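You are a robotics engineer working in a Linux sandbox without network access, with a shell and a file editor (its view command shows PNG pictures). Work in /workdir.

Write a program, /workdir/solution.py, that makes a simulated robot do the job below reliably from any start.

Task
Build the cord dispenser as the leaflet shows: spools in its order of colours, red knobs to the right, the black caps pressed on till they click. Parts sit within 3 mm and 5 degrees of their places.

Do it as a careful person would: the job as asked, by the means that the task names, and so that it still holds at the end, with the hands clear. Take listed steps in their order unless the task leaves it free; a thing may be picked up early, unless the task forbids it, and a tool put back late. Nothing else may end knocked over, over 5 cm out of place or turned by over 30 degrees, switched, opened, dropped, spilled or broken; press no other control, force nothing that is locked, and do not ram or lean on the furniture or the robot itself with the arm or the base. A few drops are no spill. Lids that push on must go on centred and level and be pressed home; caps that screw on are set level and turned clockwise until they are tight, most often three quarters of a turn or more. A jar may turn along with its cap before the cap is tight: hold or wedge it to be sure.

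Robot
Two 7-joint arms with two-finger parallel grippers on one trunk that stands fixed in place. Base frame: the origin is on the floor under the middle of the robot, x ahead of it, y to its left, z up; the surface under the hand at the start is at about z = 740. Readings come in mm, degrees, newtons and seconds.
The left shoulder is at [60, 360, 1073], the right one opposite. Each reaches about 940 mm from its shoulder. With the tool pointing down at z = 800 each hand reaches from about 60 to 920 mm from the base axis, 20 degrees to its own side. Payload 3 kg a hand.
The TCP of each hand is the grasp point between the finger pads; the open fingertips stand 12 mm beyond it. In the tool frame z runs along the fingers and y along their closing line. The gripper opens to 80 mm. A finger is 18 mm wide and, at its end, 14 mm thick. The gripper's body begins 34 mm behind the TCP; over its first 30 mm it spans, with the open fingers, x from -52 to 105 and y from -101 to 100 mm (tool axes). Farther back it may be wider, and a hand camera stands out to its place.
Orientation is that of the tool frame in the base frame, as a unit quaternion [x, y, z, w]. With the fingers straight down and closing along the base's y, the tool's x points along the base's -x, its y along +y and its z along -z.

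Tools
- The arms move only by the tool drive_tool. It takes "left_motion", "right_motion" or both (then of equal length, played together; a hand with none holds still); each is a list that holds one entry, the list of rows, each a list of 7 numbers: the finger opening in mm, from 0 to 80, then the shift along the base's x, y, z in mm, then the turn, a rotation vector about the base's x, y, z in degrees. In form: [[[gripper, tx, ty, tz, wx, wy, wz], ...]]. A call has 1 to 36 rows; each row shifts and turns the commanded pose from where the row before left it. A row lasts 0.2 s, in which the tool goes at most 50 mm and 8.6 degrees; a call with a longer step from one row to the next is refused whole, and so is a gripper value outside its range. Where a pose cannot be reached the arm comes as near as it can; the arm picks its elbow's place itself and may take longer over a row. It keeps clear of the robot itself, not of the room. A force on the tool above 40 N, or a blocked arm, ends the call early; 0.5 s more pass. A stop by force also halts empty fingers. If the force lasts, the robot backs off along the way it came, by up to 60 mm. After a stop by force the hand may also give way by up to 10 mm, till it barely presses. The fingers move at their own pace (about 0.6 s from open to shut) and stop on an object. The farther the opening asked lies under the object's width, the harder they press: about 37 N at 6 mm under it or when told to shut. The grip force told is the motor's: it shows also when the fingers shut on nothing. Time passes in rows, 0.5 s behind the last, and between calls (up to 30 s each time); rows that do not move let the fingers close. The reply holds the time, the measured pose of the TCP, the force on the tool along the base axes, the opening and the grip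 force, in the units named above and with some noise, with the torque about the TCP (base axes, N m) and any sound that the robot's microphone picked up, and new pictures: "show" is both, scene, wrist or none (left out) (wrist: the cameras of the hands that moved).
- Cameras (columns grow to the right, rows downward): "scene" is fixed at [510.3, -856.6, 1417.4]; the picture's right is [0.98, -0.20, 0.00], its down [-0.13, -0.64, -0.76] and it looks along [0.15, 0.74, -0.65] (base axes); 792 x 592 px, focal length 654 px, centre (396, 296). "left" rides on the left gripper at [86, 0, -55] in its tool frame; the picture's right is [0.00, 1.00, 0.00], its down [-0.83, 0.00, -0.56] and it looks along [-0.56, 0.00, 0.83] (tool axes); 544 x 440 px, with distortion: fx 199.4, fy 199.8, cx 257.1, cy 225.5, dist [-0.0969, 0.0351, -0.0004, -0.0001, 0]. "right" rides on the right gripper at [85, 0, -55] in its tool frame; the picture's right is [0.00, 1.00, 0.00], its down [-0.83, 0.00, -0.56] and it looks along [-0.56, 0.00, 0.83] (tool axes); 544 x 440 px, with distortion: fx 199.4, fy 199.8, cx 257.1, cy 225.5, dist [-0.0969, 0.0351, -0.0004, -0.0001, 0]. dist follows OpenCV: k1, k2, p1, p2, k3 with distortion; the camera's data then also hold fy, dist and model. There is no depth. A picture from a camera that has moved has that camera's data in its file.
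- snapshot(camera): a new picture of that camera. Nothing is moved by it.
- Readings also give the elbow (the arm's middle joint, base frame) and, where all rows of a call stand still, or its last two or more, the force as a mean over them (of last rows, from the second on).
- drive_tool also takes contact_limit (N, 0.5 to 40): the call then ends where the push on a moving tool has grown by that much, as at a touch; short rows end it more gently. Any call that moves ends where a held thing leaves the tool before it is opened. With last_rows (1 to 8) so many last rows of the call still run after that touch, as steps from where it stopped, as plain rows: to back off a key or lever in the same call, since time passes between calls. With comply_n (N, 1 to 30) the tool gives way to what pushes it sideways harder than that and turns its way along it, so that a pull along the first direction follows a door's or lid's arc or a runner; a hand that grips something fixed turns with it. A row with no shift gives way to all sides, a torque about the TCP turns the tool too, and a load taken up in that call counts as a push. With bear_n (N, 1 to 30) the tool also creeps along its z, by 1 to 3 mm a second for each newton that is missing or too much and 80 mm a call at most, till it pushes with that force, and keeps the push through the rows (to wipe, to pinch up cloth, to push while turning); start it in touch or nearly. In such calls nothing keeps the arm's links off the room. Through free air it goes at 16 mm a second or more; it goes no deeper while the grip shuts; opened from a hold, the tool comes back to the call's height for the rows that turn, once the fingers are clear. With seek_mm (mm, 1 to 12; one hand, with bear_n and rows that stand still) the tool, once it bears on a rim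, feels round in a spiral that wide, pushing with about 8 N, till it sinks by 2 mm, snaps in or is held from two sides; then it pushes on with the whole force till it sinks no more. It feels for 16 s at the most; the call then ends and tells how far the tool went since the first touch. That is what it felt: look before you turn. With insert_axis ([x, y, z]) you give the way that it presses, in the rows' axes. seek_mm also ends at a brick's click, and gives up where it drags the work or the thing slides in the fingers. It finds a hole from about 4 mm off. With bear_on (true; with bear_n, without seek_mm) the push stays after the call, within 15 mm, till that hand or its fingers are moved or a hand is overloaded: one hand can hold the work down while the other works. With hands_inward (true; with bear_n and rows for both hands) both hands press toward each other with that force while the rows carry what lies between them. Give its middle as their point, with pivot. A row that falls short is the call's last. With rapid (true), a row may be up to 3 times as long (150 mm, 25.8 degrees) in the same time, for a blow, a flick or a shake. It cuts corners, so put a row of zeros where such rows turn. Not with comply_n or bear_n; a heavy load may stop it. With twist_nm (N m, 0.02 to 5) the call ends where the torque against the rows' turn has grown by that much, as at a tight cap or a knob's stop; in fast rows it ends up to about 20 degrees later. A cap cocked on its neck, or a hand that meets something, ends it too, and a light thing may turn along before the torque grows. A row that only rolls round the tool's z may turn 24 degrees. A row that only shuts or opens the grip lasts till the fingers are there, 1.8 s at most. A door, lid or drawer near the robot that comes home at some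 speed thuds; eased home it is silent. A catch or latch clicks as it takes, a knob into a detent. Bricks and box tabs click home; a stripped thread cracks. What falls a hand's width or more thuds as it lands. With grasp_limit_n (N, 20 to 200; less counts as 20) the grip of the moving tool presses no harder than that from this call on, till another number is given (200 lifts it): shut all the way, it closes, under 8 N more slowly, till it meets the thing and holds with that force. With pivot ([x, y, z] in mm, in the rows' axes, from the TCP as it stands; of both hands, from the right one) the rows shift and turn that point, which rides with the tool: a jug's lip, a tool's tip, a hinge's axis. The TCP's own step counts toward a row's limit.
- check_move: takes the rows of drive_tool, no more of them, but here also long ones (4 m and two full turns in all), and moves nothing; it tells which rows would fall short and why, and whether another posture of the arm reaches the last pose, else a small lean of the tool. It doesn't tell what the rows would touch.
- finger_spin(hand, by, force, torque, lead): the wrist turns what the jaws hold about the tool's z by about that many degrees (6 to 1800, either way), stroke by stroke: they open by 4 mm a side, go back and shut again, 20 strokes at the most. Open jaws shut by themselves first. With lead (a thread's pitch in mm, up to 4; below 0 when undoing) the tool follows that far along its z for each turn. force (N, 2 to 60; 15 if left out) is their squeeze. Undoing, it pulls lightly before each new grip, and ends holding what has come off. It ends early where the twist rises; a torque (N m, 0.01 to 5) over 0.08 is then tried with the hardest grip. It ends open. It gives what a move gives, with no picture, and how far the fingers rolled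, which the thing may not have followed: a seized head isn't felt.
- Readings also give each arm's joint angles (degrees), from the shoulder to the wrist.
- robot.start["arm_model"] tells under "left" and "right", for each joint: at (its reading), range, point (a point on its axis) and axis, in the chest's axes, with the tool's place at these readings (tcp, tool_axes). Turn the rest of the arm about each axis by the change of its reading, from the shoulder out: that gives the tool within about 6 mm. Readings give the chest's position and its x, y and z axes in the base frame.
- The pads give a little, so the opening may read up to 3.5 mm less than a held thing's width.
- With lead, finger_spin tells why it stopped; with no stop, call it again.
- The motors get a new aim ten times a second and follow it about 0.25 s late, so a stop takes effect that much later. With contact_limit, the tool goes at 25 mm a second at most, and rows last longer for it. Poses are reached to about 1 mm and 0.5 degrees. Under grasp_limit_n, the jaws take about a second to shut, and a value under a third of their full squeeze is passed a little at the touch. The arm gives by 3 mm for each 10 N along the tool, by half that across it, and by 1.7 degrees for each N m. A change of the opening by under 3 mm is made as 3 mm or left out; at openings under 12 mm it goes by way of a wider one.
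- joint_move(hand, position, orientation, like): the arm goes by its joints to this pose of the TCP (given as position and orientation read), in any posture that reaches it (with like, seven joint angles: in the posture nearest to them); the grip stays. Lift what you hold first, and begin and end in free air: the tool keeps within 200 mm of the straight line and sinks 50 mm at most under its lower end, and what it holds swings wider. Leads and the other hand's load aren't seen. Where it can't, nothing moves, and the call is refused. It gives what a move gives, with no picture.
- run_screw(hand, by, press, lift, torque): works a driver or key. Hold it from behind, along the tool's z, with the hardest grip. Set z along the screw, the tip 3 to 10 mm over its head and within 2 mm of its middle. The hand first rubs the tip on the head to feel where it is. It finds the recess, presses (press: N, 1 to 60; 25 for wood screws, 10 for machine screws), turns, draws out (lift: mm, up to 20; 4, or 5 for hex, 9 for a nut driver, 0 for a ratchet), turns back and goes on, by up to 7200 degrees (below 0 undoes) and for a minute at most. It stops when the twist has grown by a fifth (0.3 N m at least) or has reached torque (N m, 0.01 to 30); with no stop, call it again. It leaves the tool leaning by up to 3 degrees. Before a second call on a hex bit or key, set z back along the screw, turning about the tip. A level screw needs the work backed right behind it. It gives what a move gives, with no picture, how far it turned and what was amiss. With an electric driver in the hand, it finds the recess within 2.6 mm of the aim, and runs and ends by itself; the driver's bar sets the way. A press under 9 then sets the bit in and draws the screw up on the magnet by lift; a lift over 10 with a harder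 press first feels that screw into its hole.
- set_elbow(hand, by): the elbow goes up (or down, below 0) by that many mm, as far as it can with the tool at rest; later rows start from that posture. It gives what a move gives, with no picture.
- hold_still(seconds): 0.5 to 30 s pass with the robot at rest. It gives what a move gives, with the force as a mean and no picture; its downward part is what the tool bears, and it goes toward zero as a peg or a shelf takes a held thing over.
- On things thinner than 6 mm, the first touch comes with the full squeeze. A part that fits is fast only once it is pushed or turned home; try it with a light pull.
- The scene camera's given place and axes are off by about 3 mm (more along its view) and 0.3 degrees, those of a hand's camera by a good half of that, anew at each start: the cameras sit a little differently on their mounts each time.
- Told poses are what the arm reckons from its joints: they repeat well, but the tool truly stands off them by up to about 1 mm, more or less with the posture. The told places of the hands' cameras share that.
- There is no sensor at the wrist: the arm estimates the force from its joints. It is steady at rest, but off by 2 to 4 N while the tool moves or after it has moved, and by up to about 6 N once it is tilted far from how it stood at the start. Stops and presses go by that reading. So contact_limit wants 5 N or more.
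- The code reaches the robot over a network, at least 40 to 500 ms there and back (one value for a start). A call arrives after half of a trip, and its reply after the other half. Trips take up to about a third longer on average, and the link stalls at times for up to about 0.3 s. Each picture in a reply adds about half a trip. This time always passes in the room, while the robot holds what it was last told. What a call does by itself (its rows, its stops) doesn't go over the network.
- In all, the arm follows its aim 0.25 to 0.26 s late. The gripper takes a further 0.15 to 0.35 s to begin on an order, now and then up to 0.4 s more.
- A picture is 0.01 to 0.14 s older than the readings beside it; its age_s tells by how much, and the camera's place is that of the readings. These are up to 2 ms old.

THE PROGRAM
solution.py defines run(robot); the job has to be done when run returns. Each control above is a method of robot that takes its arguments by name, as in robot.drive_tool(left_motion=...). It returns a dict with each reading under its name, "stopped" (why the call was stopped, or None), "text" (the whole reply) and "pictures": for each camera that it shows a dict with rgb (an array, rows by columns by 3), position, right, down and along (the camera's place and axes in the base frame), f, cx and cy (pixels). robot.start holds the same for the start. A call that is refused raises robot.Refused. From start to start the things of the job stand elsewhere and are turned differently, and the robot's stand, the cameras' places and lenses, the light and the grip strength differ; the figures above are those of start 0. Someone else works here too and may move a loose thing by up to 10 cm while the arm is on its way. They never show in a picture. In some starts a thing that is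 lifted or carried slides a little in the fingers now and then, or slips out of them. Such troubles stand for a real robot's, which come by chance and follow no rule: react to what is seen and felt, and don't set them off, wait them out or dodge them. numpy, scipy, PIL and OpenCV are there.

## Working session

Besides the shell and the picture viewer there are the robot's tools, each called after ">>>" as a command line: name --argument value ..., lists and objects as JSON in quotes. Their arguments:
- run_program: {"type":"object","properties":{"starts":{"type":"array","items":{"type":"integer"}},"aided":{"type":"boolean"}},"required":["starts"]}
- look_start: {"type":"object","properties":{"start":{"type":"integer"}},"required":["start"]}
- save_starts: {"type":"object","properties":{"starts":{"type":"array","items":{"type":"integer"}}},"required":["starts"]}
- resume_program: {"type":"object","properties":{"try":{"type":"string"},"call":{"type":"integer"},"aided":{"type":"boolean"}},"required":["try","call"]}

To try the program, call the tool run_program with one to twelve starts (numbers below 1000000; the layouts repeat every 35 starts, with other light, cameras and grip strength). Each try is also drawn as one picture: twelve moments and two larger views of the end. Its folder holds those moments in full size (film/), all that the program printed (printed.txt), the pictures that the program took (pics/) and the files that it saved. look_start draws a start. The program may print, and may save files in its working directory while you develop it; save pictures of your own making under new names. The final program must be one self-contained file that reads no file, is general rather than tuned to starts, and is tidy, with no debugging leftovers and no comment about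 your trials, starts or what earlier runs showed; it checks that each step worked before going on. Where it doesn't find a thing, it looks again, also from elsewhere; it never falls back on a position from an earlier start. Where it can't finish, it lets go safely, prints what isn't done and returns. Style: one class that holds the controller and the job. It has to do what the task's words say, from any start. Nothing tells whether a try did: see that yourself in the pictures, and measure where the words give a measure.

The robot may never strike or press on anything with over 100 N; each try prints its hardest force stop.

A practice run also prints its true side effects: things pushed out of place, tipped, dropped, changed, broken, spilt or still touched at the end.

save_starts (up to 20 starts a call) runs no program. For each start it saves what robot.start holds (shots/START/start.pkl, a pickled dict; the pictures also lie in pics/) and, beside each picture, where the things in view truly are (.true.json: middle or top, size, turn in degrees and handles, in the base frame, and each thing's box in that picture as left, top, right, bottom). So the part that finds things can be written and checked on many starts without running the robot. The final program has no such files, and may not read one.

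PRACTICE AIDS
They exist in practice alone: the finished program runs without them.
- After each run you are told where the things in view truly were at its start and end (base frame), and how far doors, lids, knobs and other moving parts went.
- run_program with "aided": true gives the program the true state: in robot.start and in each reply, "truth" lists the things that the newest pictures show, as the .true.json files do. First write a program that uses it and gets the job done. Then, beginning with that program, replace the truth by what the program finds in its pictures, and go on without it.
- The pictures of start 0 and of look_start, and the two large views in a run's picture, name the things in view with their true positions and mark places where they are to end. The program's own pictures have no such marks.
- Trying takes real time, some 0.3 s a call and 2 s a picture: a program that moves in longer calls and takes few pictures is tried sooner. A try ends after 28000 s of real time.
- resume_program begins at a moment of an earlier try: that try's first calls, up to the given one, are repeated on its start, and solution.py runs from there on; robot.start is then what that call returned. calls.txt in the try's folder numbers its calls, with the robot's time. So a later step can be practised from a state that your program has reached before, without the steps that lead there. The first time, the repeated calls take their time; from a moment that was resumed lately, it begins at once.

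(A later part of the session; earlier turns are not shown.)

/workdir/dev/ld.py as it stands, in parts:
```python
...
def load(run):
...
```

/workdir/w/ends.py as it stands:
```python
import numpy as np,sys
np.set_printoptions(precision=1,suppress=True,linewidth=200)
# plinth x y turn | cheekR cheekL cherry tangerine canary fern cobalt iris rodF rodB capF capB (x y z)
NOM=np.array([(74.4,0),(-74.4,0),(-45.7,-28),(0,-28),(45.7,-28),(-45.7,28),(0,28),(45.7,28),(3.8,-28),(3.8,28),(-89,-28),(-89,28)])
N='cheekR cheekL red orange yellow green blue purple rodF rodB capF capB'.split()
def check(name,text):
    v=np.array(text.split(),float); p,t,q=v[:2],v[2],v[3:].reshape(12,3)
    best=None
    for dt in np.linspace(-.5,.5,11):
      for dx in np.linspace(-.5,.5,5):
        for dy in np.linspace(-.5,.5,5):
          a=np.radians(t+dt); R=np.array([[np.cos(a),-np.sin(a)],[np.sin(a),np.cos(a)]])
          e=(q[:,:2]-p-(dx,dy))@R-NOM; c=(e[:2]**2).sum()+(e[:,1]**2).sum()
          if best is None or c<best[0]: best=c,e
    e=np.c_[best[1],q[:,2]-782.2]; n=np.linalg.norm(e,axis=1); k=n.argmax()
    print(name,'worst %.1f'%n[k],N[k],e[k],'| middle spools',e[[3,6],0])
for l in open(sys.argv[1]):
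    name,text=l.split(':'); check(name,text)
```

>>> run_program --starts '[1027,1028,1029,1030,1031,1032,1033,1034,1035,1036,1037,1038]'

```text
start 1027: the program ran to its end; ended at 927 s after 298 calls; force stops 0; side effects: none; picture: runs/056_start1027/film.png
truly, at the start (base frame, mm): dispenser plinth middle [719.0, -189.0, 757.0], turned -107.0 degrees; dispenser cheek middle [774.0, -411.0, 781.0], turned -85.0 degrees; dispenser cheek middle [781.0, -490.0, 781.0], turned -85.0 degrees; cherry cord spool middle [767.0, 30.0, 765.0], turned 0.0 degrees; tangerine cord spool middle [705.0, 110.0, 765.0], turned 0.0 degrees; canary cord spool middle [829.0, 30.0, 765.0], turned 0.0 degrees; fern cord spool middle [705.0, 30.0, 765.0], turned 0.0 degrees; cobalt cord spool middle [829.0, 110.0, 765.0], turned 0.0 degrees; iris cord spool middle [767.0, 110.0, 765.0], turned 0.0 degrees; spool rod middle [628.0, -464.0, 767.0], turned -175.0 degrees; spool rod middle [683.0, -460.0, 767.0], turned -175.0 degrees; rod cap middle [644.0, 110.0, 761.0], turned 180.0 degrees; rod cap middle [644.0, 30.0, 761.0], turned 180.0 degrees; spool pack middle [622.0, 325.0, 759.0], turned -95.0 degrees; spool board middle [740.0, 70.0, 749.0], turned -90.0 degrees; spool pack middle [710.0, 325.0, 759.0], turned -84.0 degrees
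truly, at the end (base frame, mm): dispenser plinth middle [616.0, -120.0, 757.0], turned -91.0 degrees; dispenser cheek middle [615.0, -194.0, 782.0], turned -91.0 degrees; dispenser cheek middle [616.0, -45.0, 782.0], turned -91.0 degrees; cherry cord spool middle [589.0, -74.0, 783.0], turned -1.0 degrees; tangerine cord spool middle [587.0, -120.0, 783.0], turned 179.0 degrees; canary cord spool middle [587.0, -166.0, 782.0], turned 179.0 degrees; fern cord spool middle [645.0, -74.0, 783.0], turned -1.0 degrees; cobalt cord spool middle [643.0, -120.0, 783.0], turned -1.0 degrees; iris cord spool middle [644.0, -166.0, 782.0], turned -1.0 degrees; spool rod middle [587.0, -123.0, 782.0], turned 179.0 degrees; spool rod middle [643.0, -123.0, 782.0], turned 179.0 degrees; rod cap middle [644.0, -30.0, 782.0], turned -1.0 degrees; rod cap middle [588.0, -30.0, 782.0], turned 179.0 degrees; calculator middle [350.0, -680.0, 810.0], turned 174.0 degrees; mat middle [710.0, 372.0, 742.0], turned -90.0 degrees; rod board middle [723.0, -455.0, 753.0], turned -85.0 degrees
Setback while trying to lay the front row of spools: the yellow spool slipped out of the fingers.
The cord dispenser is built.

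start 1028: the program ran to its end; ended at 818 s after 283 calls; force stops 0; side effects: none; picture: runs/056_start1028/film.png
truly, at the start (base frame, mm): dispenser plinth middle [735.0, -149.0, 757.0], turned -85.0 degrees; dispenser cheek middle [770.0, -357.0, 781.0], turned -81.0 degrees; dispenser cheek middle [783.0, -436.0, 781.0], turned -81.0 degrees; cherry cord spool middle [767.0, 80.0, 765.0], turned 0.0 degrees; tangerine cord spool middle [705.0, 160.0, 765.0], turned 0.0 degrees; canary cord spool middle [829.0, 80.0, 765.0], turned 0.0 degrees; fern cord spool middle [705.0, 80.0, 765.0], turned 0.0 degrees; cobalt cord spool middle [829.0, 160.0, 765.0], turned 0.0 degrees; iris cord spool middle [767.0, 160.0, 765.0], turned 0.0 degrees; spool rod middle [628.0, -422.0, 767.0], turned -171.0 degrees; spool rod middle [682.0, -413.0, 767.0], turned -171.0 degrees; rod cap middle [644.0, 160.0, 761.0], turned 180.0 degrees; rod cap middle [644.0, 80.0, 761.0], turned 180.0 degrees; spool pack middle [622.0, 375.0, 759.0], turned -95.0 degrees; spool board middle [740.0, 120.0, 749.0], turned -90.0 degrees; rod board middle [722.0, -405.0, 753.0], turned -81.0 degrees
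truly, at the end (base frame, mm): dispenser plinth middle [638.0, -86.0, 757.0], turned -91.0 degrees; dispenser cheek middle [636.0, -160.0, 782.0], turned -91.0 degrees; dispenser cheek middle [639.0, -11.0, 782.0], turned -91.0 degrees; cherry cord spool middle [611.0, -40.0, 783.0], turned -1.0 degrees; tangerine cord spool middle [609.0, -86.0, 782.0], turned 179.0 degrees; canary cord spool middle [609.0, -131.0, 782.0], turned 179.0 degrees; fern cord spool middle [667.0, -40.0, 782.0], turned 1.0 degrees; cobalt cord spool middle [666.0, -87.0, 783.0], turned 179.0 degrees; iris cord spool middle [666.0, -133.0, 782.0], turned -3.0 degrees; spool rod middle [610.0, -89.0, 782.0], turned 179.0 degrees; spool rod middle [666.0, -90.0, 782.0], turned 179.0 degrees; rod cap middle [611.0, 4.0, 782.0], turned -1.0 degrees; rod cap middle [667.0, 3.0, 782.0], turned 179.0 degrees; spool pack middle [622.0, 375.0, 759.0], turned -95.0 degrees; calculator middle [350.0, -630.0, 810.0], turned 174.0 degrees; mat middle [710.0, 422.0, 742.0], turned -90.0 degrees
The cord dispenser is built.

start 1029: the program ran to its end; ended at 748 s after 279 calls; force stops 0; side effects: none; picture: runs/056_start1029/film.png
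truly, at the start (base frame, mm): dispenser plinth middle [749.0, -143.0, 757.0], turned -84.0 degrees; dispenser cheek middle [782.0, -355.0, 781.0], turned -85.0 degrees; dispenser cheek middle [789.0, -435.0, 781.0], turned -85.0 degrees; cherry cord spool middle [767.0, 80.0, 765.0], turned 0.0 degrees; tangerine cord spool middle [705.0, 160.0, 765.0], turned 0.0 degrees; canary cord spool middle [829.0, 80.0, 765.0], turned 0.0 degrees; fern cord spool middle [705.0, 80.0, 765.0], turned 0.0 degrees; cobalt cord spool middle [829.0, 160.0, 765.0], turned 0.0 degrees; iris cord spool middle [767.0, 160.0, 765.0], turned 0.0 degrees; spool rod middle [636.0, -410.0, 767.0], turned -175.0 degrees; spool rod middle [691.0, -405.0, 767.0], turned -175.0 degrees; rod cap middle [644.0, 160.0, 761.0], turned 180.0 degrees; rod cap middle [644.0, 80.0, 761.0], turned 180.0 degrees; spool pack middle [622.0, 375.0, 759.0], turned -95.0 degrees; spool pack middle [710.0, 375.0, 759.0], turned -84.0 degrees; spool board middle [740.0, 120.0, 749.0], turned -90.0 degrees
truly, at the end (base frame, mm): dispenser plinth middle [650.0, -72.0, 757.0], turned -91.0 degrees; dispenser cheek middle [649.0, -147.0, 782.0], turned -91.0 degrees; dispenser cheek middle [651.0, 2.0, 782.0], turned -91.0 degrees; cherry cord spool middle [623.0, -26.0, 783.0], turned -1.0 degrees; tangerine cord spool middle [622.0, -73.0, 782.0], turned 179.0 degrees; canary cord spool middle [621.0, -118.0, 783.0], turned 179.0 degrees; fern cord spool middle [679.0, -27.0, 782.0], turned -1.0 degrees; cobalt cord spool middle [678.0, -73.0, 782.0], turned -1.0 degrees; iris cord spool middle [678.0, -119.0, 782.0], turned 0.0 degrees; spool rod middle [622.0, -77.0, 782.0], turned 179.0 degrees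; spool rod middle [678.0, -77.0, 782.0], turned 179.0 degrees; rod cap middle [679.0, 16.0, 782.0], turned -1.0 degrees; rod cap middle [623.0, 16.0, 782.0], turned 0.0 degrees; spool pack middle [622.0, 375.0, 759.0], turned -95.0 degrees; calculator middle [350.0, -630.0, 810.0], turned 174.0 degrees; spool pack middle [710.0, 375.0, 759.0], turned -84.0 degrees
The cord dispenser is built.

start 1030: the program ran to its end; ended at 760 s after 279 calls; force stops 0; side effects: none; picture: runs/056_start1030/film.png
truly, at the start (base frame, mm): dispenser plinth middle [713.0, -126.0, 757.0], turned -90.0 degrees; dispenser cheek middle [778.0, -362.0, 781.0], turned -86.0 degrees; dispenser cheek middle [784.0, -442.0, 781.0], turned -86.0 degrees; cherry cord spool middle [767.0, 80.0, 765.0], turned 0.0 degrees; tangerine cord spool middle [705.0, 160.0, 765.0], turned 0.0 degrees; canary cord spool middle [829.0, 80.0, 765.0], turned 0.0 degrees; fern cord spool middle [705.0, 80.0, 765.0], turned 0.0 degrees; cobalt cord spool middle [829.0, 160.0, 765.0], turned 0.0 degrees; iris cord spool middle [767.0, 160.0, 765.0], turned 0.0 degrees; spool rod middle [631.0, -415.0, 767.0], turned -176.0 degrees; spool rod middle [686.0, -411.0, 767.0], turned -176.0 degrees; rod cap middle [644.0, 160.0, 761.0], turned 180.0 degrees; rod cap middle [644.0, 80.0, 761.0], turned 180.0 degrees; rod board middle [726.0, -406.0, 753.0], turned -86.0 degrees; spool board middle [740.0, 120.0, 749.0], turned -90.0 degrees; spool pack middle [622.0, 375.0, 759.0], turned -95.0 degrees
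truly, at the end (base frame, mm): dispenser plinth middle [655.0, -70.0, 757.0], turned -91.0 degrees; dispenser cheek middle [654.0, -144.0, 782.0], turned -91.0 degrees; dispenser cheek middle [655.0, 5.0, 782.0], turned -91.0 degrees; cherry cord spool middle [628.0, -24.0, 783.0], turned -1.0 degrees; tangerine cord spool middle [627.0, -71.0, 783.0], turned -1.0 degrees; canary cord spool middle [626.0, -116.0, 782.0], turned 179.0 degrees; fern cord spool middle [684.0, -24.0, 782.0], turned -1.0 degrees; cobalt cord spool middle [683.0, -71.0, 783.0], turned 0.0 degrees; iris cord spool middle [683.0, -116.0, 782.0], turned -2.0 degrees; spool rod middle [626.0, -73.0, 782.0], turned 179.0 degrees; spool rod middle [683.0, -73.0, 782.0], turned 179.0 degrees; rod cap middle [683.0, 20.0, 782.0], turned 179.0 degrees; rod cap middle [627.0, 20.0, 782.0], turned 179.0 degrees; spool pack middle [622.0, 469.0, 759.0], turned -86.0 degrees; spool pack middle [622.0, 375.0, 759.0], turned -95.0 degrees; calculator middle [350.0, -630.0, 810.0], turned 174.0 degrees
The cord dispenser is built.

start 1031: the program ran to its end; ended at 852 s after 319 calls; force stops 0; side effects: none; picture: runs/056_start1031/film.png
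truly, at the start (base frame, mm): dispenser plinth middle [773.0, -61.0, 757.0], turned -97.0 degrees; dispenser cheek middle [833.0, -350.0, 781.0], turned -125.0 degrees; dispenser cheek middle [787.0, -415.0, 781.0], turned -125.0 degrees; cherry cord spool middle [817.0, 130.0, 765.0], turned 0.0 degrees; tangerine cord spool middle [755.0, 210.0, 765.0], turned 0.0 degrees; canary cord spool middle [879.0, 130.0, 765.0], turned 0.0 degrees; fern cord spool middle [755.0, 130.0, 765.0], turned 0.0 degrees; cobalt cord spool middle [879.0, 210.0, 765.0], turned 0.0 degrees; iris cord spool middle [817.0, 210.0, 765.0], turned 0.0 degrees; spool rod middle [687.0, -297.0, 767.0], turned 145.0 degrees; spool rod middle [732.0, -328.0, 767.0], turned 145.0 degrees; rod cap middle [694.0, 210.0, 761.0], turned 180.0 degrees; rod cap middle [694.0, 130.0, 761.0], turned 180.0 degrees; rod board middle [765.0, -351.0, 753.0], turned -125.0 degrees; spool pack middle [672.0, 425.0, 759.0], turned -95.0 degrees; spool board middle [790.0, 170.0, 749.0], turned -90.0 degrees
truly, at the end (base frame, mm): dispenser plinth middle [686.0, -23.0, 757.0], turned -91.0 degrees; dispenser cheek middle [684.0, -97.0, 782.0], turned -91.0 degrees; dispenser cheek middle [687.0, 52.0, 782.0], turned -91.0 degrees; cherry cord spool middle [659.0, 24.0, 782.0], turned -1.0 degrees; tangerine cord spool middle [657.0, -23.0, 783.0], turned -1.0 degrees; canary cord spool middle [657.0, -68.0, 782.0], turned -1.0 degrees; fern cord spool middle [715.0, 22.0, 782.0], turned -2.0 degrees; cobalt cord spool middle [714.0, -23.0, 783.0], turned -1.0 degrees; iris cord spool middle [713.0, -70.0, 782.0], turned -3.0 degrees; spool rod middle [657.0, -26.0, 782.0], turned 179.0 degrees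; spool rod middle [713.0, -27.0, 782.0], turned 179.0 degrees; rod cap middle [715.0, 66.0, 782.0], turned 179.0 degrees; rod cap middle [659.0, 67.0, 782.0], turned 179.0 degrees; calculator middle [400.0, -580.0, 810.0], turned 174.0 degrees; rubber stamp middle [430.0, -700.0, 839.0], turned -172.0 degrees; mat middle [760.0, 472.0, 742.0], turned -90.0 degrees
The cord dispenser is built.

start 1032: the program ran to its end; ended at 831 s after 282 calls; force stops 0; side effects: none; picture: runs/056_start1032/film.png
truly, at the start (base frame, mm): dispenser plinth middle [711.0, -98.0, 757.0], turned -77.0 degrees; dispenser cheek middle [775.0, -307.0, 781.0], turned -81.0 degrees; dispenser cheek middle [788.0, -386.0, 781.0], turned -81.0 degrees; cherry cord spool middle [765.0, 125.0, 765.0], turned -3.0 degrees; tangerine cord spool middle [707.0, 208.0, 765.0], turned -3.0 degrees; canary cord spool middle [827.0, 122.0, 765.0], turned -3.0 degrees; fern cord spool middle [703.0, 128.0, 765.0], turned -3.0 degrees; cobalt cord spool middle [831.0, 202.0, 765.0], turned -3.0 degrees; iris cord spool middle [769.0, 205.0, 765.0], turned -3.0 degrees; spool rod middle [633.0, -370.0, 767.0], turned -171.0 degrees; spool rod middle [687.0, -362.0, 767.0], turned -171.0 degrees; rod cap middle [647.0, 211.0, 761.0], turned 177.0 degrees; rod cap middle [643.0, 131.0, 761.0], turned 177.0 degrees; spool board middle [741.0, 167.0, 749.0], turned -93.0 degrees; spool pack middle [622.0, 425.0, 759.0], turned -95.0 degrees; spool pack middle [710.0, 425.0, 759.0], turned -84.0 degrees
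truly, at the end (base frame, mm): dispenser plinth middle [660.0, -54.0, 757.0], turned -91.0 degrees; dispenser cheek middle [660.0, -129.0, 782.0], turned -91.0 degrees; dispenser cheek middle [661.0, 20.0, 782.0], turned -90.0 degrees; cherry cord spool middle [633.0, -8.0, 782.0], turned -1.0 degrees; tangerine cord spool middle [632.0, -54.0, 782.0], turned 179.0 degrees; canary cord spool middle [631.0, -100.0, 782.0], turned -2.0 degrees; fern cord spool middle [688.0, -9.0, 782.0], turned 179.0 degrees; cobalt cord spool middle [688.0, -55.0, 783.0], turned -1.0 degrees; iris cord spool middle [688.0, -100.0, 783.0], turned -1.0 degrees; spool rod middle [632.0, -57.0, 782.0], turned 180.0 degrees; spool rod middle [688.0, -58.0, 782.0], turned 180.0 degrees; rod cap middle [689.0, 35.0, 782.0], turned 0.0 degrees; rod cap middle [633.0, 36.0, 782.0], turned 0.0 degrees; spool pack middle [622.0, 425.0, 759.0], turned -95.0 degrees; calculator middle [350.0, -580.0, 810.0], turned 174.0 degrees; spool pack middle [622.0, 519.0, 759.0], turned -86.0 degrees
The cord dispenser is built.

start 1033: the program ran to its end; ended at 792 s after 285 calls; force stops 0; side effects: none; picture: runs/056_start1033/film.png
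truly, at the start (base frame, mm): dispenser plinth middle [725.0, -110.0, 757.0], turned -96.0 degrees; dispenser cheek middle [791.0, -354.0, 781.0], turned -89.0 degrees; dispenser cheek middle [792.0, -434.0, 781.0], turned -89.0 degrees; cherry cord spool middle [767.0, 80.0, 765.0], turned 0.0 degrees; tangerine cord spool middle [705.0, 160.0, 765.0], turned 0.0 degrees; canary cord spool middle [829.0, 80.0, 765.0], turned 0.0 degrees; fern cord spool middle [705.0, 80.0, 765.0], turned 0.0 degrees; cobalt cord spool middle [829.0, 160.0, 765.0], turned 0.0 degrees; iris cord spool middle [767.0, 160.0, 765.0], turned 0.0 degrees; spool rod middle [641.0, -396.0, 767.0], turned -179.0 degrees; spool rod middle [696.0, -396.0, 767.0], turned -179.0 degrees; rod cap middle [644.0, 160.0, 761.0], turned 180.0 degrees; rod cap middle [644.0, 80.0, 761.0], turned 180.0 degrees; spool pack middle [622.0, 375.0, 759.0], turned -95.0 degrees; spool board middle [740.0, 120.0, 749.0], turned -90.0 degrees; spool pack middle [710.0, 375.0, 759.0], turned -84.0 degrees
truly, at the end (base frame, mm): dispenser plinth middle [651.0, -70.0, 757.0], turned -90.0 degrees; dispenser cheek middle [650.0, -144.0, 782.0], turned -90.0 degrees; dispenser cheek middle [651.0, 5.0, 782.0], turned -90.0 degrees; cherry cord spool middle [623.0, -24.0, 783.0], turned 0.0 degrees; tangerine cord spool middle [622.0, -71.0, 783.0], turned 0.0 degrees; canary cord spool middle [623.0, -116.0, 782.0], turned 0.0 degrees; fern cord spool middle [679.0, -25.0, 783.0], turned 0.0 degrees; cobalt cord spool middle [678.0, -70.0, 783.0], turned 0.0 degrees; iris cord spool middle [678.0, -116.0, 783.0], turned 0.0 degrees; spool rod middle [622.0, -72.0, 782.0], turned 180.0 degrees; spool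 rod middle [678.0, -73.0, 782.0], turned 180.0 degrees; rod cap middle [679.0, 20.0, 782.0], turned 180.0 degrees; rod cap middle [623.0, 21.0, 782.0], turned 180.0 degrees; calculator middle [350.0, -630.0, 810.0], turned 174.0 degrees; mat middle [710.0, 422.0, 742.0], turned -90.0 degrees; rubber stamp middle [380.0, -750.0, 839.0], turned -172.0 degrees
The cord dispenser is built.

start 1034: the program ran to its end; ended at 882 s after 323 calls; force stops 0; side effects: none; picture: runs/056_start1034/film.png
truly, at the start (base frame, mm): dispenser plinth middle [712.0, -227.0, 757.0], turned -118.0 degrees; dispenser cheek middle [790.0, -461.0, 781.0], turned -88.0 degrees; dispenser cheek middle [793.0, -541.0, 781.0], turned -88.0 degrees; cherry cord spool middle [767.0, -20.0, 765.0], turned 0.0 degrees; tangerine cord spool middle [705.0, 60.0, 765.0], turned 0.0 degrees; canary cord spool middle [829.0, -20.0, 765.0], turned 0.0 degrees; fern cord spool middle [705.0, -20.0, 765.0], turned 0.0 degrees; cobalt cord spool middle [829.0, 60.0, 765.0], turned 0.0 degrees; iris cord spool middle [767.0, 60.0, 765.0], turned 0.0 degrees; spool rod middle [641.0, -508.0, 767.0], turned -178.0 degrees; spool rod middle [696.0, -506.0, 767.0], turned -178.0 degrees; rod cap middle [644.0, 60.0, 761.0], turned 180.0 degrees; rod cap middle [644.0, -20.0, 761.0], turned 180.0 degrees; rod board middle [736.0, -503.0, 753.0], turned -88.0 degrees; spool board middle [740.0, 20.0, 749.0], turned -90.0 degrees; spool pack middle [622.0, 275.0, 759.0], turned -95.0 degrees
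truly, at the end (base frame, mm): dispenser plinth middle [615.0, -175.0, 757.0], turned -91.0 degrees; dispenser cheek middle [614.0, -250.0, 782.0], turned -91.0 degrees; dispenser cheek middle [616.0, -101.0, 782.0], turned -91.0 degrees; cherry cord spool middle [587.0, -130.0, 782.0], turned 179.0 degrees; tangerine cord spool middle [587.0, -175.0, 782.0], turned -1.0 degrees; canary cord spool middle [586.0, -221.0, 782.0], turned -1.0 degrees; fern cord spool middle [644.0, -130.0, 782.0], turned -1.0 degrees; cobalt cord spool middle [643.0, -175.0, 782.0], turned -1.0 degrees; iris cord spool middle [642.0, -221.0, 783.0], turned -1.0 degrees; spool rod middle [587.0, -178.0, 782.0], turned 179.0 degrees; spool rod middle [643.0, -179.0, 782.0], turned 179.0 degrees; rod cap middle [644.0, -86.0, 782.0], turned 0.0 degrees; rod cap middle [588.0, -85.0, 782.0], turned 179.0 degrees; rod board middle [736.0, -503.0, 753.0], turned -88.0 degrees; mat middle [710.0, 322.0, 742.0], turned -90.0 degrees; spool pack middle [710.0, 275.0, 759.0], turned -84.0 degrees
The cord dispenser is built.

start 1035: the program ran to its end; ended at 856 s after 297 calls; force stops 0; side effects: none; picture: runs/056_start1035/film.png
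truly, at the start (base frame, mm): dispenser plinth middle [772.0, -98.0, 757.0], turned -68.0 degrees; dispenser cheek middle [824.0, -313.0, 781.0], turned -79.0 degrees; dispenser cheek middle [840.0, -391.0, 781.0], turned -79.0 degrees; cherry cord spool middle [817.0, 130.0, 765.0], turned 0.0 degrees; tangerine cord spool middle [755.0, 210.0, 765.0], turned 0.0 degrees; canary cord spool middle [879.0, 130.0, 765.0], turned 0.0 degrees; fern cord spool middle [755.0, 130.0, 765.0], turned 0.0 degrees; cobalt cord spool middle [879.0, 210.0, 765.0], turned 0.0 degrees; iris cord spool middle [817.0, 210.0, 765.0], turned 0.0 degrees; spool rod middle [685.0, -383.0, 767.0], turned -169.0 degrees; spool rod middle [739.0, -372.0, 767.0], turned -169.0 degrees; rod cap middle [694.0, 210.0, 761.0], turned 180.0 degrees; rod cap middle [694.0, 130.0, 761.0], turned 180.0 degrees; rod board middle [778.0, -363.0, 753.0], turned -79.0 degrees; spool pack middle [672.0, 425.0, 759.0], turned -95.0 degrees; spool board middle [790.0, 170.0, 749.0], turned -90.0 degrees
truly, at the end (base frame, mm): dispenser plinth middle [679.0, -31.0, 757.0], turned -90.0 degrees; dispenser cheek middle [678.0, -105.0, 782.0], turned -90.0 degrees; dispenser cheek middle [679.0, 44.0, 782.0], turned -90.0 degrees; cherry cord spool middle [651.0, 15.0, 783.0], turned 0.0 degrees; tangerine cord spool middle [651.0, -31.0, 782.0], turned 0.0 degrees; canary cord spool middle [650.0, -76.0, 783.0], turned 0.0 degrees; fern cord spool middle [708.0, 15.0, 782.0], turned 0.0 degrees; cobalt cord spool middle [706.0, -31.0, 783.0], turned 0.0 degrees; iris cord spool middle [707.0, -77.0, 782.0], turned 0.0 degrees; spool rod middle [651.0, -34.0, 782.0], turned 180.0 degrees; spool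 rod middle [707.0, -34.0, 782.0], turned 180.0 degrees; rod cap middle [651.0, 59.0, 782.0], turned 0.0 degrees; rod cap middle [707.0, 59.0, 782.0], turned 0.0 degrees; calculator middle [400.0, -580.0, 810.0], turned 174.0 degrees; rubber stamp middle [430.0, -700.0, 839.0], turned -172.0 degrees; mat middle [760.0, 472.0, 742.0], turned -90.0 degrees
The cord dispenser is built.

start 1036: the program ran to its end; ended at 821 s after 302 calls; force stops 1, the hardest at 47 N; side effects: none; picture: runs/056_start1036/film.png
truly, at the start (base frame, mm): dispenser plinth middle [704.0, -133.0, 757.0], turned -121.0 degrees; dispenser cheek middle [788.0, -355.0, 781.0], turned -92.0 degrees; dispenser cheek middle [786.0, -435.0, 781.0], turned -92.0 degrees; cherry cord spool middle [767.0, 80.0, 765.0], turned 0.0 degrees; tangerine cord spool middle [705.0, 160.0, 765.0], turned 0.0 degrees; canary cord spool middle [829.0, 80.0, 765.0], turned 0.0 degrees; fern cord spool middle [705.0, 80.0, 765.0], turned 0.0 degrees; cobalt cord spool middle [829.0, 160.0, 765.0], turned 0.0 degrees; iris cord spool middle [767.0, 160.0, 765.0], turned 0.0 degrees; spool rod middle [636.0, -391.0, 767.0], turned 178.0 degrees; spool rod middle [691.0, -393.0, 767.0], turned 178.0 degrees; rod cap middle [644.0, 160.0, 761.0], turned 180.0 degrees; rod cap middle [644.0, 80.0, 761.0], turned 180.0 degrees; rod board middle [732.0, -393.0, 753.0], turned -92.0 degrees; spool board middle [740.0, 120.0, 749.0], turned -90.0 degrees; spool pack middle [622.0, 375.0, 759.0], turned -95.0 degrees
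truly, at the end (base frame, mm): dispenser plinth middle [649.0, -75.0, 757.0], turned -91.0 degrees; dispenser cheek middle [647.0, -150.0, 782.0], turned -91.0 degrees; dispenser cheek middle [650.0, -1.0, 782.0], turned -91.0 degrees; cherry cord spool middle [622.0, -30.0, 783.0], turned -1.0 degrees; tangerine cord spool middle [621.0, -76.0, 782.0], turned -1.0 degrees; canary cord spool middle [619.0, -120.0, 782.0], turned 179.0 degrees; fern cord spool middle [678.0, -30.0, 782.0], turned -2.0 degrees; cobalt cord spool middle [676.0, -77.0, 782.0], turned 179.0 degrees; iris cord spool middle [676.0, -122.0, 782.0], turned -3.0 degrees; spool rod middle [620.0, -78.0, 782.0], turned 179.0 degrees; spool rod middle [676.0, -79.0, 782.0], turned 179.0 degrees; rod cap middle [678.0, 13.0, 782.0], turned -1.0 degrees; rod cap middle [622.0, 15.0, 782.0], turned -1.0 degrees; spool pack middle [622.0, 469.0, 759.0], turned -86.0 degrees; spool pack middle [622.0, 375.0, 759.0], turned -95.0 degrees; calculator middle [350.0, -630.0, 810.0], turned 174.0 degrees
Setback while trying to centre the first rod: the right hand was stopped: stopped in row 2 (right hand): the force on the tool passed its limit at 47 N (the readings are from after the stop); the commanded pose is now the measured one.
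The cord dispenser is built.

start 1037: the program ran to its end; ended at 897 s after 328 calls; force stops 0; side effects: none; picture: runs/056_start1037/film.png
truly, at the start (base frame, mm): dispenser plinth middle [771.0, -68.0, 757.0], turned -71.0 degrees; dispenser cheek middle [845.0, -319.0, 781.0], turned -93.0 degrees; dispenser cheek middle [841.0, -399.0, 781.0], turned -93.0 degrees; cherry cord spool middle [817.0, 130.0, 765.0], turned 0.0 degrees; tangerine cord spool middle [755.0, 210.0, 765.0], turned 0.0 degrees; canary cord spool middle [879.0, 130.0, 765.0], turned 0.0 degrees; fern cord spool middle [755.0, 130.0, 765.0], turned 0.0 degrees; cobalt cord spool middle [879.0, 210.0, 765.0], turned 0.0 degrees; iris cord spool middle [817.0, 210.0, 765.0], turned 0.0 degrees; spool rod middle [692.0, -352.0, 767.0], turned 177.0 degrees; spool rod middle [747.0, -355.0, 767.0], turned 177.0 degrees; rod cap middle [694.0, 210.0, 761.0], turned 180.0 degrees; rod cap middle [694.0, 130.0, 761.0], turned 180.0 degrees; spool board middle [790.0, 170.0, 749.0], turned -90.0 degrees; spool pack middle [672.0, 425.0, 759.0], turned -95.0 degrees; spool pack middle [760.0, 425.0, 759.0], turned -84.0 degrees
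truly, at the end (base frame, mm): dispenser plinth middle [685.0, -20.0, 757.0], turned -89.0 degrees; dispenser cheek middle [686.0, -94.0, 782.0], turned -89.0 degrees; dispenser cheek middle [684.0, 55.0, 782.0], turned -89.0 degrees; cherry cord spool middle [657.0, 26.0, 783.0], turned 1.0 degrees; tangerine cord spool middle [657.0, -20.0, 783.0], turned 0.0 degrees; canary cord spool middle [658.0, -66.0, 782.0], turned 0.0 degrees; fern cord spool middle [713.0, 25.0, 782.0], turned 1.0 degrees; cobalt cord spool middle [713.0, -20.0, 783.0], turned 0.0 degrees; iris cord spool middle [714.0, -66.0, 782.0], turned -178.0 degrees; spool rod middle [657.0, -23.0, 782.0], turned -179.0 degrees; spool rod middle [713.0, -23.0, 782.0], turned -179.0 degrees; rod cap middle [712.0, 70.0, 782.0], turned 1.0 degrees; rod cap middle [656.0, 70.0, 782.0], turned 1.0 degrees; calculator middle [400.0, -580.0, 810.0], turned 174.0 degrees; rubber stamp middle [430.0, -700.0, 839.0], turned -172.0 degrees; spool pack middle [672.0, 425.0, 759.0], turned -95.0 degrees
Setback while trying to lay the back row of spools: the purple spool slipped out of the fingers.
The cord dispenser is built.

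start 1038: the program ran to its end; ended at 823 s after 283 calls; force stops 0; side effects: none; picture: runs/056_start1038/film.png
truly, at the start (base frame, mm): dispenser plinth middle [702.0, -139.0, 757.0], turned -91.0 degrees; dispenser cheek middle [774.0, -336.0, 781.0], turned -76.0 degrees; dispenser cheek middle [793.0, -414.0, 781.0], turned -76.0 degrees; cherry cord spool middle [767.0, 80.0, 765.0], turned 0.0 degrees; tangerine cord spool middle [705.0, 160.0, 765.0], turned 0.0 degrees; canary cord spool middle [829.0, 80.0, 765.0], turned 0.0 degrees; fern cord spool middle [705.0, 80.0, 765.0], turned 0.0 degrees; cobalt cord spool middle [829.0, 160.0, 765.0], turned 0.0 degrees; iris cord spool middle [767.0, 160.0, 765.0], turned 0.0 degrees; spool rod middle [637.0, -412.0, 767.0], turned -166.0 degrees; spool rod middle [691.0, -399.0, 767.0], turned -166.0 degrees; rod cap middle [644.0, 160.0, 761.0], turned 180.0 degrees; rod cap middle [644.0, 80.0, 761.0], turned 180.0 degrees; spool board middle [740.0, 120.0, 749.0], turned -90.0 degrees; spool pack middle [622.0, 375.0, 759.0], turned -95.0 degrees; spool pack middle [710.0, 375.0, 759.0], turned -84.0 degrees
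truly, at the end (base frame, mm): dispenser plinth middle [631.0, -96.0, 757.0], turned -91.0 degrees; dispenser cheek middle [630.0, -171.0, 782.0], turned -91.0 degrees; dispenser cheek middle [631.0, -22.0, 782.0], turned -91.0 degrees; cherry cord spool middle [604.0, -50.0, 782.0], turned -1.0 degrees; tangerine cord spool middle [603.0, -96.0, 783.0], turned -1.0 degrees; canary cord spool middle [603.0, -142.0, 783.0], turned 179.0 degrees; fern cord spool middle [659.0, -52.0, 783.0], turned -1.0 degrees; cobalt cord spool middle [659.0, -98.0, 783.0], turned -1.0 degrees; iris cord spool middle [659.0, -143.0, 783.0], turned -1.0 degrees; spool rod middle [602.0, -100.0, 782.0], turned 179.0 degrees; spool rod middle [658.0, -100.0, 782.0], turned 179.0 degrees; rod cap middle [659.0, -7.0, 782.0], turned 0.0 degrees; rod cap middle [603.0, -7.0, 782.0], turned 0.0 degrees; spool pack middle [622.0, 469.0, 759.0], turned -86.0 degrees; spool pack middle [622.0, 375.0, 759.0], turned -95.0 degrees; calculator middle [350.0, -630.0, 810.0], turned 174.0 degrees
The cord dispenser is built.
```

```bash
cd /workdir/w; cat > e056.txt <<'EOF'
1027: 616 -120 -91 615 -194 782 616 -45 782 589 -74 783 587 -120 783 587 -166 782 645 -74 783 643 -120 783 644 -166 782 587 -123 782 643 -123 782 588 -30 782 644 -30 782
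1028: 638 -86 -91 636 -160 782 639 -11 782 611 -40 783 609 -86 782 609 -131 782 667 -40 782 666 -87 783 666 -133 782 610 -89 782 666 -90 782 611 4 782 667 3 782
1029: 650 -72 -91 649 -147 782 651 2 782 623 -26 783 622 -73 782 621 -118 783 679 -27 782 678 -73 782 678 -119 782 622 -77 782 678 -77 782 623 16 782 679 16 782
1030: 655 -70 -91 654 -144 782 655 5 782 628 -24 783 627 -71 783 626 -116 782 684 -24 782 683 -71 783 683 -116 782 626 -73 782 683 -73 782 627 20 782 683 20 782
1031: 686 -23 -91 684 -97 782 687 52 782 659 24 782 657 -23 783 657 -68 782 715 22 782 714 -23 783 713 -70 782 657 -26 782 713 -27 782 659 67 782 715 66 782
1032: 660 -54 -91 660 -129 782 661 20 782 633 -8 782 632 -54 782 631 -100 782 688 -9 782 688 -55 783 688 -100 783 632 -57 782 688 -58 782 633 36 782 689 35 782
1033: 651 -70 -90 650 -144 782 651 5 782 623 -24 783 622 -71 783 623 -116 782 679 -25 783 678 -70 783 678 -116 783 622 -72 782 678 -73 782 623 21 782 679 20 782
1034: 615 -175 -91 614 -250 782 616 -101 782 587 -130 782 587 -175 782 586 -221 782 644 -130 782 643 -175 782 642 -221 783 587 -178 782 643 -179 782 588 -85 782 644 -86 782
1035: 679 -31 -90 678 -105 782 679 44 782 651 15 783 651 -31 782 650 -76 783 708 15 782 706 -31 783 707 -77 782 651 -34 782 707 -34 782 651 59 782 707 59 782
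1036: 649 -75 -91 647 -150 782 650 -1 782 622 -30 783 621 -76 782 619 -120 782 678 -30 782 676 -77 782 676 -122 782 620 -78 782 676 -79 782 622 15 782 678 13 782
1037: 685 -20 -89 686 -94 782 684 55 782 657 26 783 657 -20 783 658 -66 782 713 25 782 713 -20 783 714 -66 782 657 -23 782 713 -23 782 656 70 782 712 70 782
1038: 631 -96 -91 630 -171 782 631 -22 782 604 -50 782 603 -96 783 603 -142 783 659 -52 783 659 -98 783 659 -143 783 602 -100 782 658 -100 782 603 -7 782 659 -7 782
EOF
python3 ends.py e056.txt; cd ..; tail -42 runs/056_start1036/calls.txt | tr '\n' ';'; echo; ls runs/056_start1036/pics | grep png | tail -16; for f in $(ls runs/056_start1036/pics/*.json | tail -14); do echo $f $(python3 -c "import json;d=json.load(open('$f'));print(d['position'],d['along'])"); done; ls runs/056_start1036/film
```

```text
1027 worst 1.4 red [0.4 1.1 0.8] | middle spools [0.7 0.3]
1028 worst 1.7 purple [ 1.3  1.1 -0.2] | middle spools [1. 1.]
1029 worst 1.1 rodF [ 1.1  0.1 -0.2] | middle spools [0.9 0.1]
1030 worst 1.9 orange [1.7 0.3 0.8] | middle spools [1.7 1.3]
1031 worst 1.4 orange [ 1.  -0.5  0.8] | middle spools [ 1. -0.]
1032 worst 1.3 capF [-1.3 -0.  -0.2] | middle spools [-0.3  0.3]
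1033 worst 1.9 orange [ 1.7 -0.5  0.8] | middle spools [1.7 0.3]
1034 worst 1.2 capF [-1.1 -0.3 -0.2] | middle spools [-0.1 -0.9]
1035 worst 1.2 blue [ 0.4 -0.7  0.8] | middle spools [0.6 0.4]
1036 worst 1.2 red [0.8 0.6 0.8] | middle spools [1.1 0.9]
1037 worst 1.6 green [ 1.6  0.4 -0.2] | middle spools [0.1 0.9]
1038 worst 1.5 blue [1.3 0.3 0.8] | middle spools [-0.3  1.3]
261 729.4 s drive_tool;262 730.7 s drive_tool;263 732.0 s drive_tool;264 733.4 s drive_tool;265 734.7 s drive_tool;266 737.0 s drive_tool;267 738.3 s drive_tool;268 740.4 s drive_tool;269 741.7 s drive_tool;270 743.3 s drive_tool;271 744.6 s drive_tool;272 746.1 s drive_tool;273 749.4 s drive_tool;274 751.3 s drive_tool;275 753.0 s drive_tool;276 754.3 s drive_tool;277 755.6 s drive_tool;278 757.0 s drive_tool;279 758.4 s drive_tool;280 759.7 s drive_tool;281 761.0 s drive_tool;282 762.3 s drive_tool;283 763.6 s drive_tool;284 765.9 s drive_tool;285 767.4 s drive_tool;286 771.0 s drive_tool;287 776.5 s drive_tool;288 779.7 s drive_tool;289 786.0 s drive_tool;290 787.0 s drive_tool;291 787.9 s drive_tool;292 789.6 s drive_tool;293 791.7 s drive_tool;294 794.9 s drive_tool;295 799.3 s drive_tool;296 802.6 s drive_tool;297 807.2 s drive_tool;298 811.1 s drive_tool;299 814.4 s drive_tool;300 816.6 s drive_tool;301 817.5 s drive_tool;302 821.2 s drive_tool;
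255_left.png
262_left.png
294_left.png
295_left.png
296_left.png
297_left.png
298_left.png
306_left.png
336_right.png
337_right.png
343_right.png
344_right.png
345_right.png
346_right.png
348_left.png
349_left.png
runs/056_start1036/pics/294_left.json [602.7, 27.7, 933.2] [0.2251, -0.5166, -0.8262]
runs/056_start1036/pics/295_left.json [535.7, -72.7, 933.2] [0.5648, -0.0135, -0.8251]
runs/056_start1036/pics/296_left.json [568.8, 186.1, 876.4] [0.5323, -0.1873, -0.8256]
runs/056_start1036/pics/297_left.json [644.5, 237.7, 876.8] [0.0135, -0.5598, -0.8285]
runs/056_start1036/pics/298_left.json [643.1, 254.7, 863.5] [0.0249, -0.675, -0.7375]
runs/056_start1036/pics/306_left.json [679.6, 139.7, 880.6] [-0.0079, -0.564, -0.8257]
runs/056_start1036/pics/336_right.json [600.5, -175.0, 933.1] [0.2487, 0.5021, -0.8282]
runs/056_start1036/pics/337_right.json [537.6, -72.5, 932.9] [0.5625, -0.0087, -0.8268]
runs/056_start1036/pics/343_right.json [599.1, -175.2, 934.4] [0.2424, 0.5049, -0.8284]
runs/056_start1036/pics/344_right.json [535.6, -72.3, 934.5] [0.5625, -0.0051, -0.8268]
runs/056_start1036/pics/345_right.json [598.0, -174.7, 934.6] [0.2444, 0.505, -0.8278]
runs/056_start1036/pics/346_right.json [535.9, -72.1, 935.4] [0.5573, -0.0083, -0.8303]
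runs/056_start1036/pics/348_left.json [600.8, 27.2, 932.8] [0.2299, -0.5131, -0.8269]
runs/056_start1036/pics/349_left.json [534.6, -73.4, 933.1] [0.5632, -0.0091, -0.8263]
00_0s.png
01_33s.png
02_68s.png
03_95s.png
04_142s.png
05_180s.png
06_256s.png
07_318s.png
08_458s.png
09_571s.png
10_749s.png
11_821s.png
```

```bash
cd /workdir; cp solution.py w/final056.py; cat > solution.py <<'EOF'
def run(robot):
    print(robot.start["text"])
    robot.snapshot(camera="right"); robot.snapshot(camera="scene")
EOF
```

```text
(no output)
```

>>> resume_program --try "056_start1036" --call 291

```text
start 1036: the program ran to its end; ended at 789 s after 2 calls; force stops 1, the hardest at 47 N; side effects: cd cheek1 is still touched; picture: runs/057_start1036/film.png
truly, at the start (base frame, mm): dispenser plinth middle [704.0, -133.0, 757.0], turned -121.0 degrees; dispenser cheek middle [788.0, -355.0, 781.0], turned -92.0 degrees; dispenser cheek middle [786.0, -435.0, 781.0], turned -92.0 degrees; cherry cord spool middle [767.0, 80.0, 765.0], turned 0.0 degrees; tangerine cord spool middle [705.0, 160.0, 765.0], turned 0.0 degrees; canary cord spool middle [829.0, 80.0, 765.0], turned 0.0 degrees; fern cord spool middle [705.0, 80.0, 765.0], turned 0.0 degrees; cobalt cord spool middle [829.0, 160.0, 765.0], turned 0.0 degrees; iris cord spool middle [767.0, 160.0, 765.0], turned 0.0 degrees; spool rod middle [636.0, -391.0, 767.0], turned 178.0 degrees; spool rod middle [691.0, -393.0, 767.0], turned 178.0 degrees; rod cap middle [644.0, 160.0, 761.0], turned 180.0 degrees; rod cap middle [644.0, 80.0, 761.0], turned 180.0 degrees; rod board middle [732.0, -393.0, 753.0], turned -92.0 degrees; spool board middle [740.0, 120.0, 749.0], turned -90.0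 degrees; spool pack middle [622.0, 375.0, 759.0], turned -95.0 degrees
truly, at the end (base frame, mm): dispenser plinth middle [649.0, -75.0, 757.0], turned -91.0 degrees; dispenser cheek middle [647.0, -149.0, 783.0], turned -91.0 degrees; dispenser cheek middle [650.0, -1.0, 782.0], turned -91.0 degrees; cherry cord spool middle [622.0, -30.0, 783.0], turned -1.0 degrees; tangerine cord spool middle [621.0, -76.0, 782.0], turned -1.0 degrees; canary cord spool middle [619.0, -120.0, 782.0], turned 179.0 degrees; fern cord spool middle [678.0, -30.0, 782.0], turned -2.0 degrees; cobalt cord spool middle [676.0, -77.0, 782.0], turned 179.0 degrees; iris cord spool middle [676.0, -122.0, 782.0], turned -3.0 degrees; spool rod middle [620.0, -77.0, 782.0], turned 179.0 degrees; spool rod middle [676.0, -79.0, 782.0], turned 179.0 degrees; rod cap middle [678.0, 14.0, 782.0], turned -1.0 degrees; rod cap middle [622.0, 16.0, 782.0], turned 0.0 degrees; spool pack middle [622.0, 469.0, 759.0], turned -86.0 degrees; spool pack middle [622.0, 375.0, 759.0], turned -95.0 degrees; rod board middle [732.0, -393.0, 753.0], turned -92.0 degrees
time_s: 787.9
left_position: [519.8, 429.9, 1000.4]
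left_orientation: [0.001, 1.0, 0.003, 0.0]
left_force: [2.4, 2.0, 1.1]
left_mean force: [2.4, 1.99, 1.13]
left_moment: [-0.16, 0.15, -0.11]
left_grip_width: 79.6
left_finger_force: 0.0
left_joint angles: [-9.9, -8.7, 1.4, 139.8, -0.2, 48.9, -8.6]
left_elbow: [93.0, 364.0, 1398.0]
right_position: [621.7, -161.2, 824.0]
right_orientation: [-0.702, 0.712, 0.002, 0.004]
right_force: [0.5, -0.3, 0.7]
right_mean force: [0.47, -0.28, 0.68]
right_moment: [0.07, -0.01, 0.13]
right_grip_width: 30.1
right_finger_force: 0.0
right_joint angles: [8.4, 30.2, 10.9, 117.1, -9.0, 33.3, -63.8]
right_elbow: [284.1, -311.0, 1304.8]
left joints allow a turn about the tool's z of: [200.0, -130.0]
chest position: [-0.0, -0.0, 1073.0]
chest axes: [[1.0, 0.0, 0.0], [0.0, 1.0, 0.0], [0.0, 0.0, 1.0]]
stops so far: 1, the hardest at 47 N
```

>>> resume_program --try "056_start1036" --call 290

```text
start 1036: the program ran to its end; ended at 788 s after 2 calls; force stops 1, the hardest at 47 N; side effects: cd cheek1 is still touched; picture: runs/058_start1036/film.png
truly, at the start (base frame, mm): dispenser plinth middle [704.0, -133.0, 757.0], turned -121.0 degrees; dispenser cheek middle [788.0, -355.0, 781.0], turned -92.0 degrees; dispenser cheek middle [786.0, -435.0, 781.0], turned -92.0 degrees; cherry cord spool middle [767.0, 80.0, 765.0], turned 0.0 degrees; tangerine cord spool middle [705.0, 160.0, 765.0], turned 0.0 degrees; canary cord spool middle [829.0, 80.0, 765.0], turned 0.0 degrees; fern cord spool middle [705.0, 80.0, 765.0], turned 0.0 degrees; cobalt cord spool middle [829.0, 160.0, 765.0], turned 0.0 degrees; iris cord spool middle [767.0, 160.0, 765.0], turned 0.0 degrees; spool rod middle [636.0, -391.0, 767.0], turned 178.0 degrees; spool rod middle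 [691.0, -393.0, 767.0], turned 178.0 degrees; rod cap middle [644.0, 160.0, 761.0], turned 180.0 degrees; rod cap middle [644.0, 80.0, 761.0], turned 180.0 degrees; rod board middle [732.0, -393.0, 753.0], turned -92.0 degrees; spool board middle [740.0, 120.0, 749.0], turned -90.0 degrees; spool pack middle [622.0, 375.0, 759.0], turned -95.0 degrees
truly, at the end (base frame, mm): dispenser plinth middle [649.0, -75.0, 757.0], turned -91.0 degrees; dispenser cheek middle [647.0, -149.0, 783.0], turned -91.0 degrees; dispenser cheek middle [650.0, -1.0, 782.0], turned -91.0 degrees; cherry cord spool middle [622.0, -30.0, 783.0], turned -1.0 degrees; tangerine cord spool middle [621.0, -76.0, 782.0], turned -1.0 degrees; canary cord spool middle [619.0, -120.0, 782.0], turned 179.0 degrees; fern cord spool middle [678.0, -30.0, 782.0], turned -2.0 degrees; cobalt cord spool middle [676.0, -77.0, 782.0], turned 179.0 degrees; iris cord spool middle [676.0, -122.0, 782.0], turned -3.0 degrees; spool rod middle [620.0, -77.0, 782.0], turned 179.0 degrees; spool rod middle [676.0, -79.0, 782.0], turned 179.0 degrees; rod cap middle [678.0, 14.0, 782.0], turned -1.0 degrees; rod cap middle [622.0, 16.0, 782.0], turned 0.0 degrees; spool pack middle [622.0, 469.0, 759.0], turned -86.0 degrees; spool pack middle [622.0, 375.0, 759.0], turned -95.0 degrees; rod board middle [732.0, -393.0, 753.0], turned -92.0 degrees
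time_s: 787.0
left_position: [519.9, 430.0, 1000.3]
left_orientation: [0.001, 1.0, 0.003, -0.001]
left_force: [2.4, 2.1, 0.8]
left_moment: [-0.16, 0.13, -0.11]
left_grip_width: 79.6
left_finger_force: 0.1
left_joint angles: [-9.9, -8.7, 1.4, 139.8, -0.2, 48.9, -8.6]
left_elbow: [93.1, 364.0, 1398.0]
right_position: [622.3, -161.6, 822.7]
right_orientation: [-0.702, 0.712, 0.004, 0.003]
right_force: [2.3, 0.4, 1.6]
right_moment: [0.05, 0.22, 0.24]
right_grip_width: 30.1
right_finger_force: 0.1
right_joint angles: [8.3, 30.4, 10.9, 116.9, -9.0, 33.4, -64.0]
right_elbow: [285.0, -310.9, 1304.9]
right joints allow a turn about the tool's z of: [220.0, -170.0]
chest position: [0.2, -0.0, 1073.0]
chest axes: [[1.0, 0.0, -0.0002], [0.0, 1.0, 0.0], [0.0002, 0.0, 1.0]]
stops so far: 1, the hardest at 47 N
stopped in row 2 (right hand): the force on the tool passed its limit at 47 N (the readings are from after the stop); the commanded pose is now the measured one
```

>>> resume_program --try "056_start1036" --call 289

```text
start 1036: the program ran to its end; ended at 787 s after 2 calls; force stops 0; side effects: cd cheek1 is still touched; picture: runs/059_start1036/film.png
truly, at the start (base frame, mm): dispenser plinth middle [704.0, -133.0, 757.0], turned -121.0 degrees; dispenser cheek middle [788.0, -355.0, 781.0], turned -92.0 degrees; dispenser cheek middle [786.0, -435.0, 781.0], turned -92.0 degrees; cherry cord spool middle [767.0, 80.0, 765.0], turned 0.0 degrees; tangerine cord spool middle [705.0, 160.0, 765.0], turned 0.0 degrees; canary cord spool middle [829.0, 80.0, 765.0], turned 0.0 degrees; fern cord spool middle [705.0, 80.0, 765.0], turned 0.0 degrees; cobalt cord spool middle [829.0, 160.0, 765.0], turned 0.0 degrees; iris cord spool middle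 [767.0, 160.0, 765.0], turned 0.0 degrees; spool rod middle [636.0, -391.0, 767.0], turned 178.0 degrees; spool rod middle [691.0, -393.0, 767.0], turned 178.0 degrees; rod cap middle [644.0, 160.0, 761.0], turned 180.0 degrees; rod cap middle [644.0, 80.0, 761.0], turned 180.0 degrees; rod board middle [732.0, -393.0, 753.0], turned -92.0 degrees; spool board middle [740.0, 120.0, 749.0], turned -90.0 degrees; spool pack middle [622.0, 375.0, 759.0], turned -95.0 degrees
truly, at the end (base frame, mm): dispenser plinth middle [649.0, -75.0, 757.0], turned -91.0 degrees; dispenser cheek middle [647.0, -150.0, 782.0], turned -91.0 degrees; dispenser cheek middle [650.0, -1.0, 782.0], turned -91.0 degrees; cherry cord spool middle [622.0, -30.0, 783.0], turned -1.0 degrees; tangerine cord spool middle [621.0, -76.0, 782.0], turned -1.0 degrees; canary cord spool middle [619.0, -120.0, 782.0], turned 179.0 degrees; fern cord spool middle [678.0, -30.0, 782.0], turned -2.0 degrees; cobalt cord spool middle [676.0, -77.0, 782.0], turned 179.0 degrees; iris cord spool middle [676.0, -122.0, 782.0], turned -3.0 degrees; spool rod middle [620.0, -78.0, 782.0], turned 179.0 degrees; spool rod middle [676.0, -79.0, 782.0], turned 179.0 degrees; rod cap middle [678.0, 14.0, 782.0], turned -1.0 degrees; rod cap middle [622.0, 15.0, 782.0], turned -2.0 degrees; spool pack middle [622.0, 469.0, 759.0], turned -86.0 degrees; spool pack middle [622.0, 375.0, 759.0], turned -95.0 degrees; rod board middle [732.0, -393.0, 753.0], turned -92.0 degrees
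time_s: 786.0
left_position: [519.0, 430.1, 1000.8]
left_orientation: [0.001, 1.0, 0.003, 0.0]
left_force: [2.2, 0.4, 0.3]
left_mean force: [2.27, 0.47, 0.33]
left_moment: [0.1, 0.08, -0.05]
left_grip_width: 79.6
left_finger_force: 0.0
left_joint angles: [-9.9, -8.7, 1.4, 139.8, -0.2, 48.9, -8.6]
left_elbow: [93.0, 364.0, 1398.0]
right_position: [620.9, -161.2, 824.7]
right_orientation: [-0.702, 0.712, 0.003, 0.003]
right_force: [-7.8, -4.3, 32.9]
right_mean force: [-7.97, -4.16, 32.91]
right_moment: [0.16, 0.46, 0.25]
right_grip_width: 31.0
right_finger_force: 4.5
right_joint angles: [8.5, 30.1, 10.8, 117.1, -8.9, 33.4, -63.9]
right_elbow: [284.1, -311.0, 1305.8]
right joints allow a turn about the tool's z of: [220.0, -170.0]
chest position: [-0.9, 0.1, 1073.1]
chest axes: [[1.0, 0.0, 0.0008], [0.0, 1.0, 0.0], [-0.0008, 0.0, 1.0]]
```

```bash
cd /workdir; cp w/final056.py solution.py; ls runs | tail -4
```

```text
056_start1038
057_start1036
058_start1036
059_start1036
```

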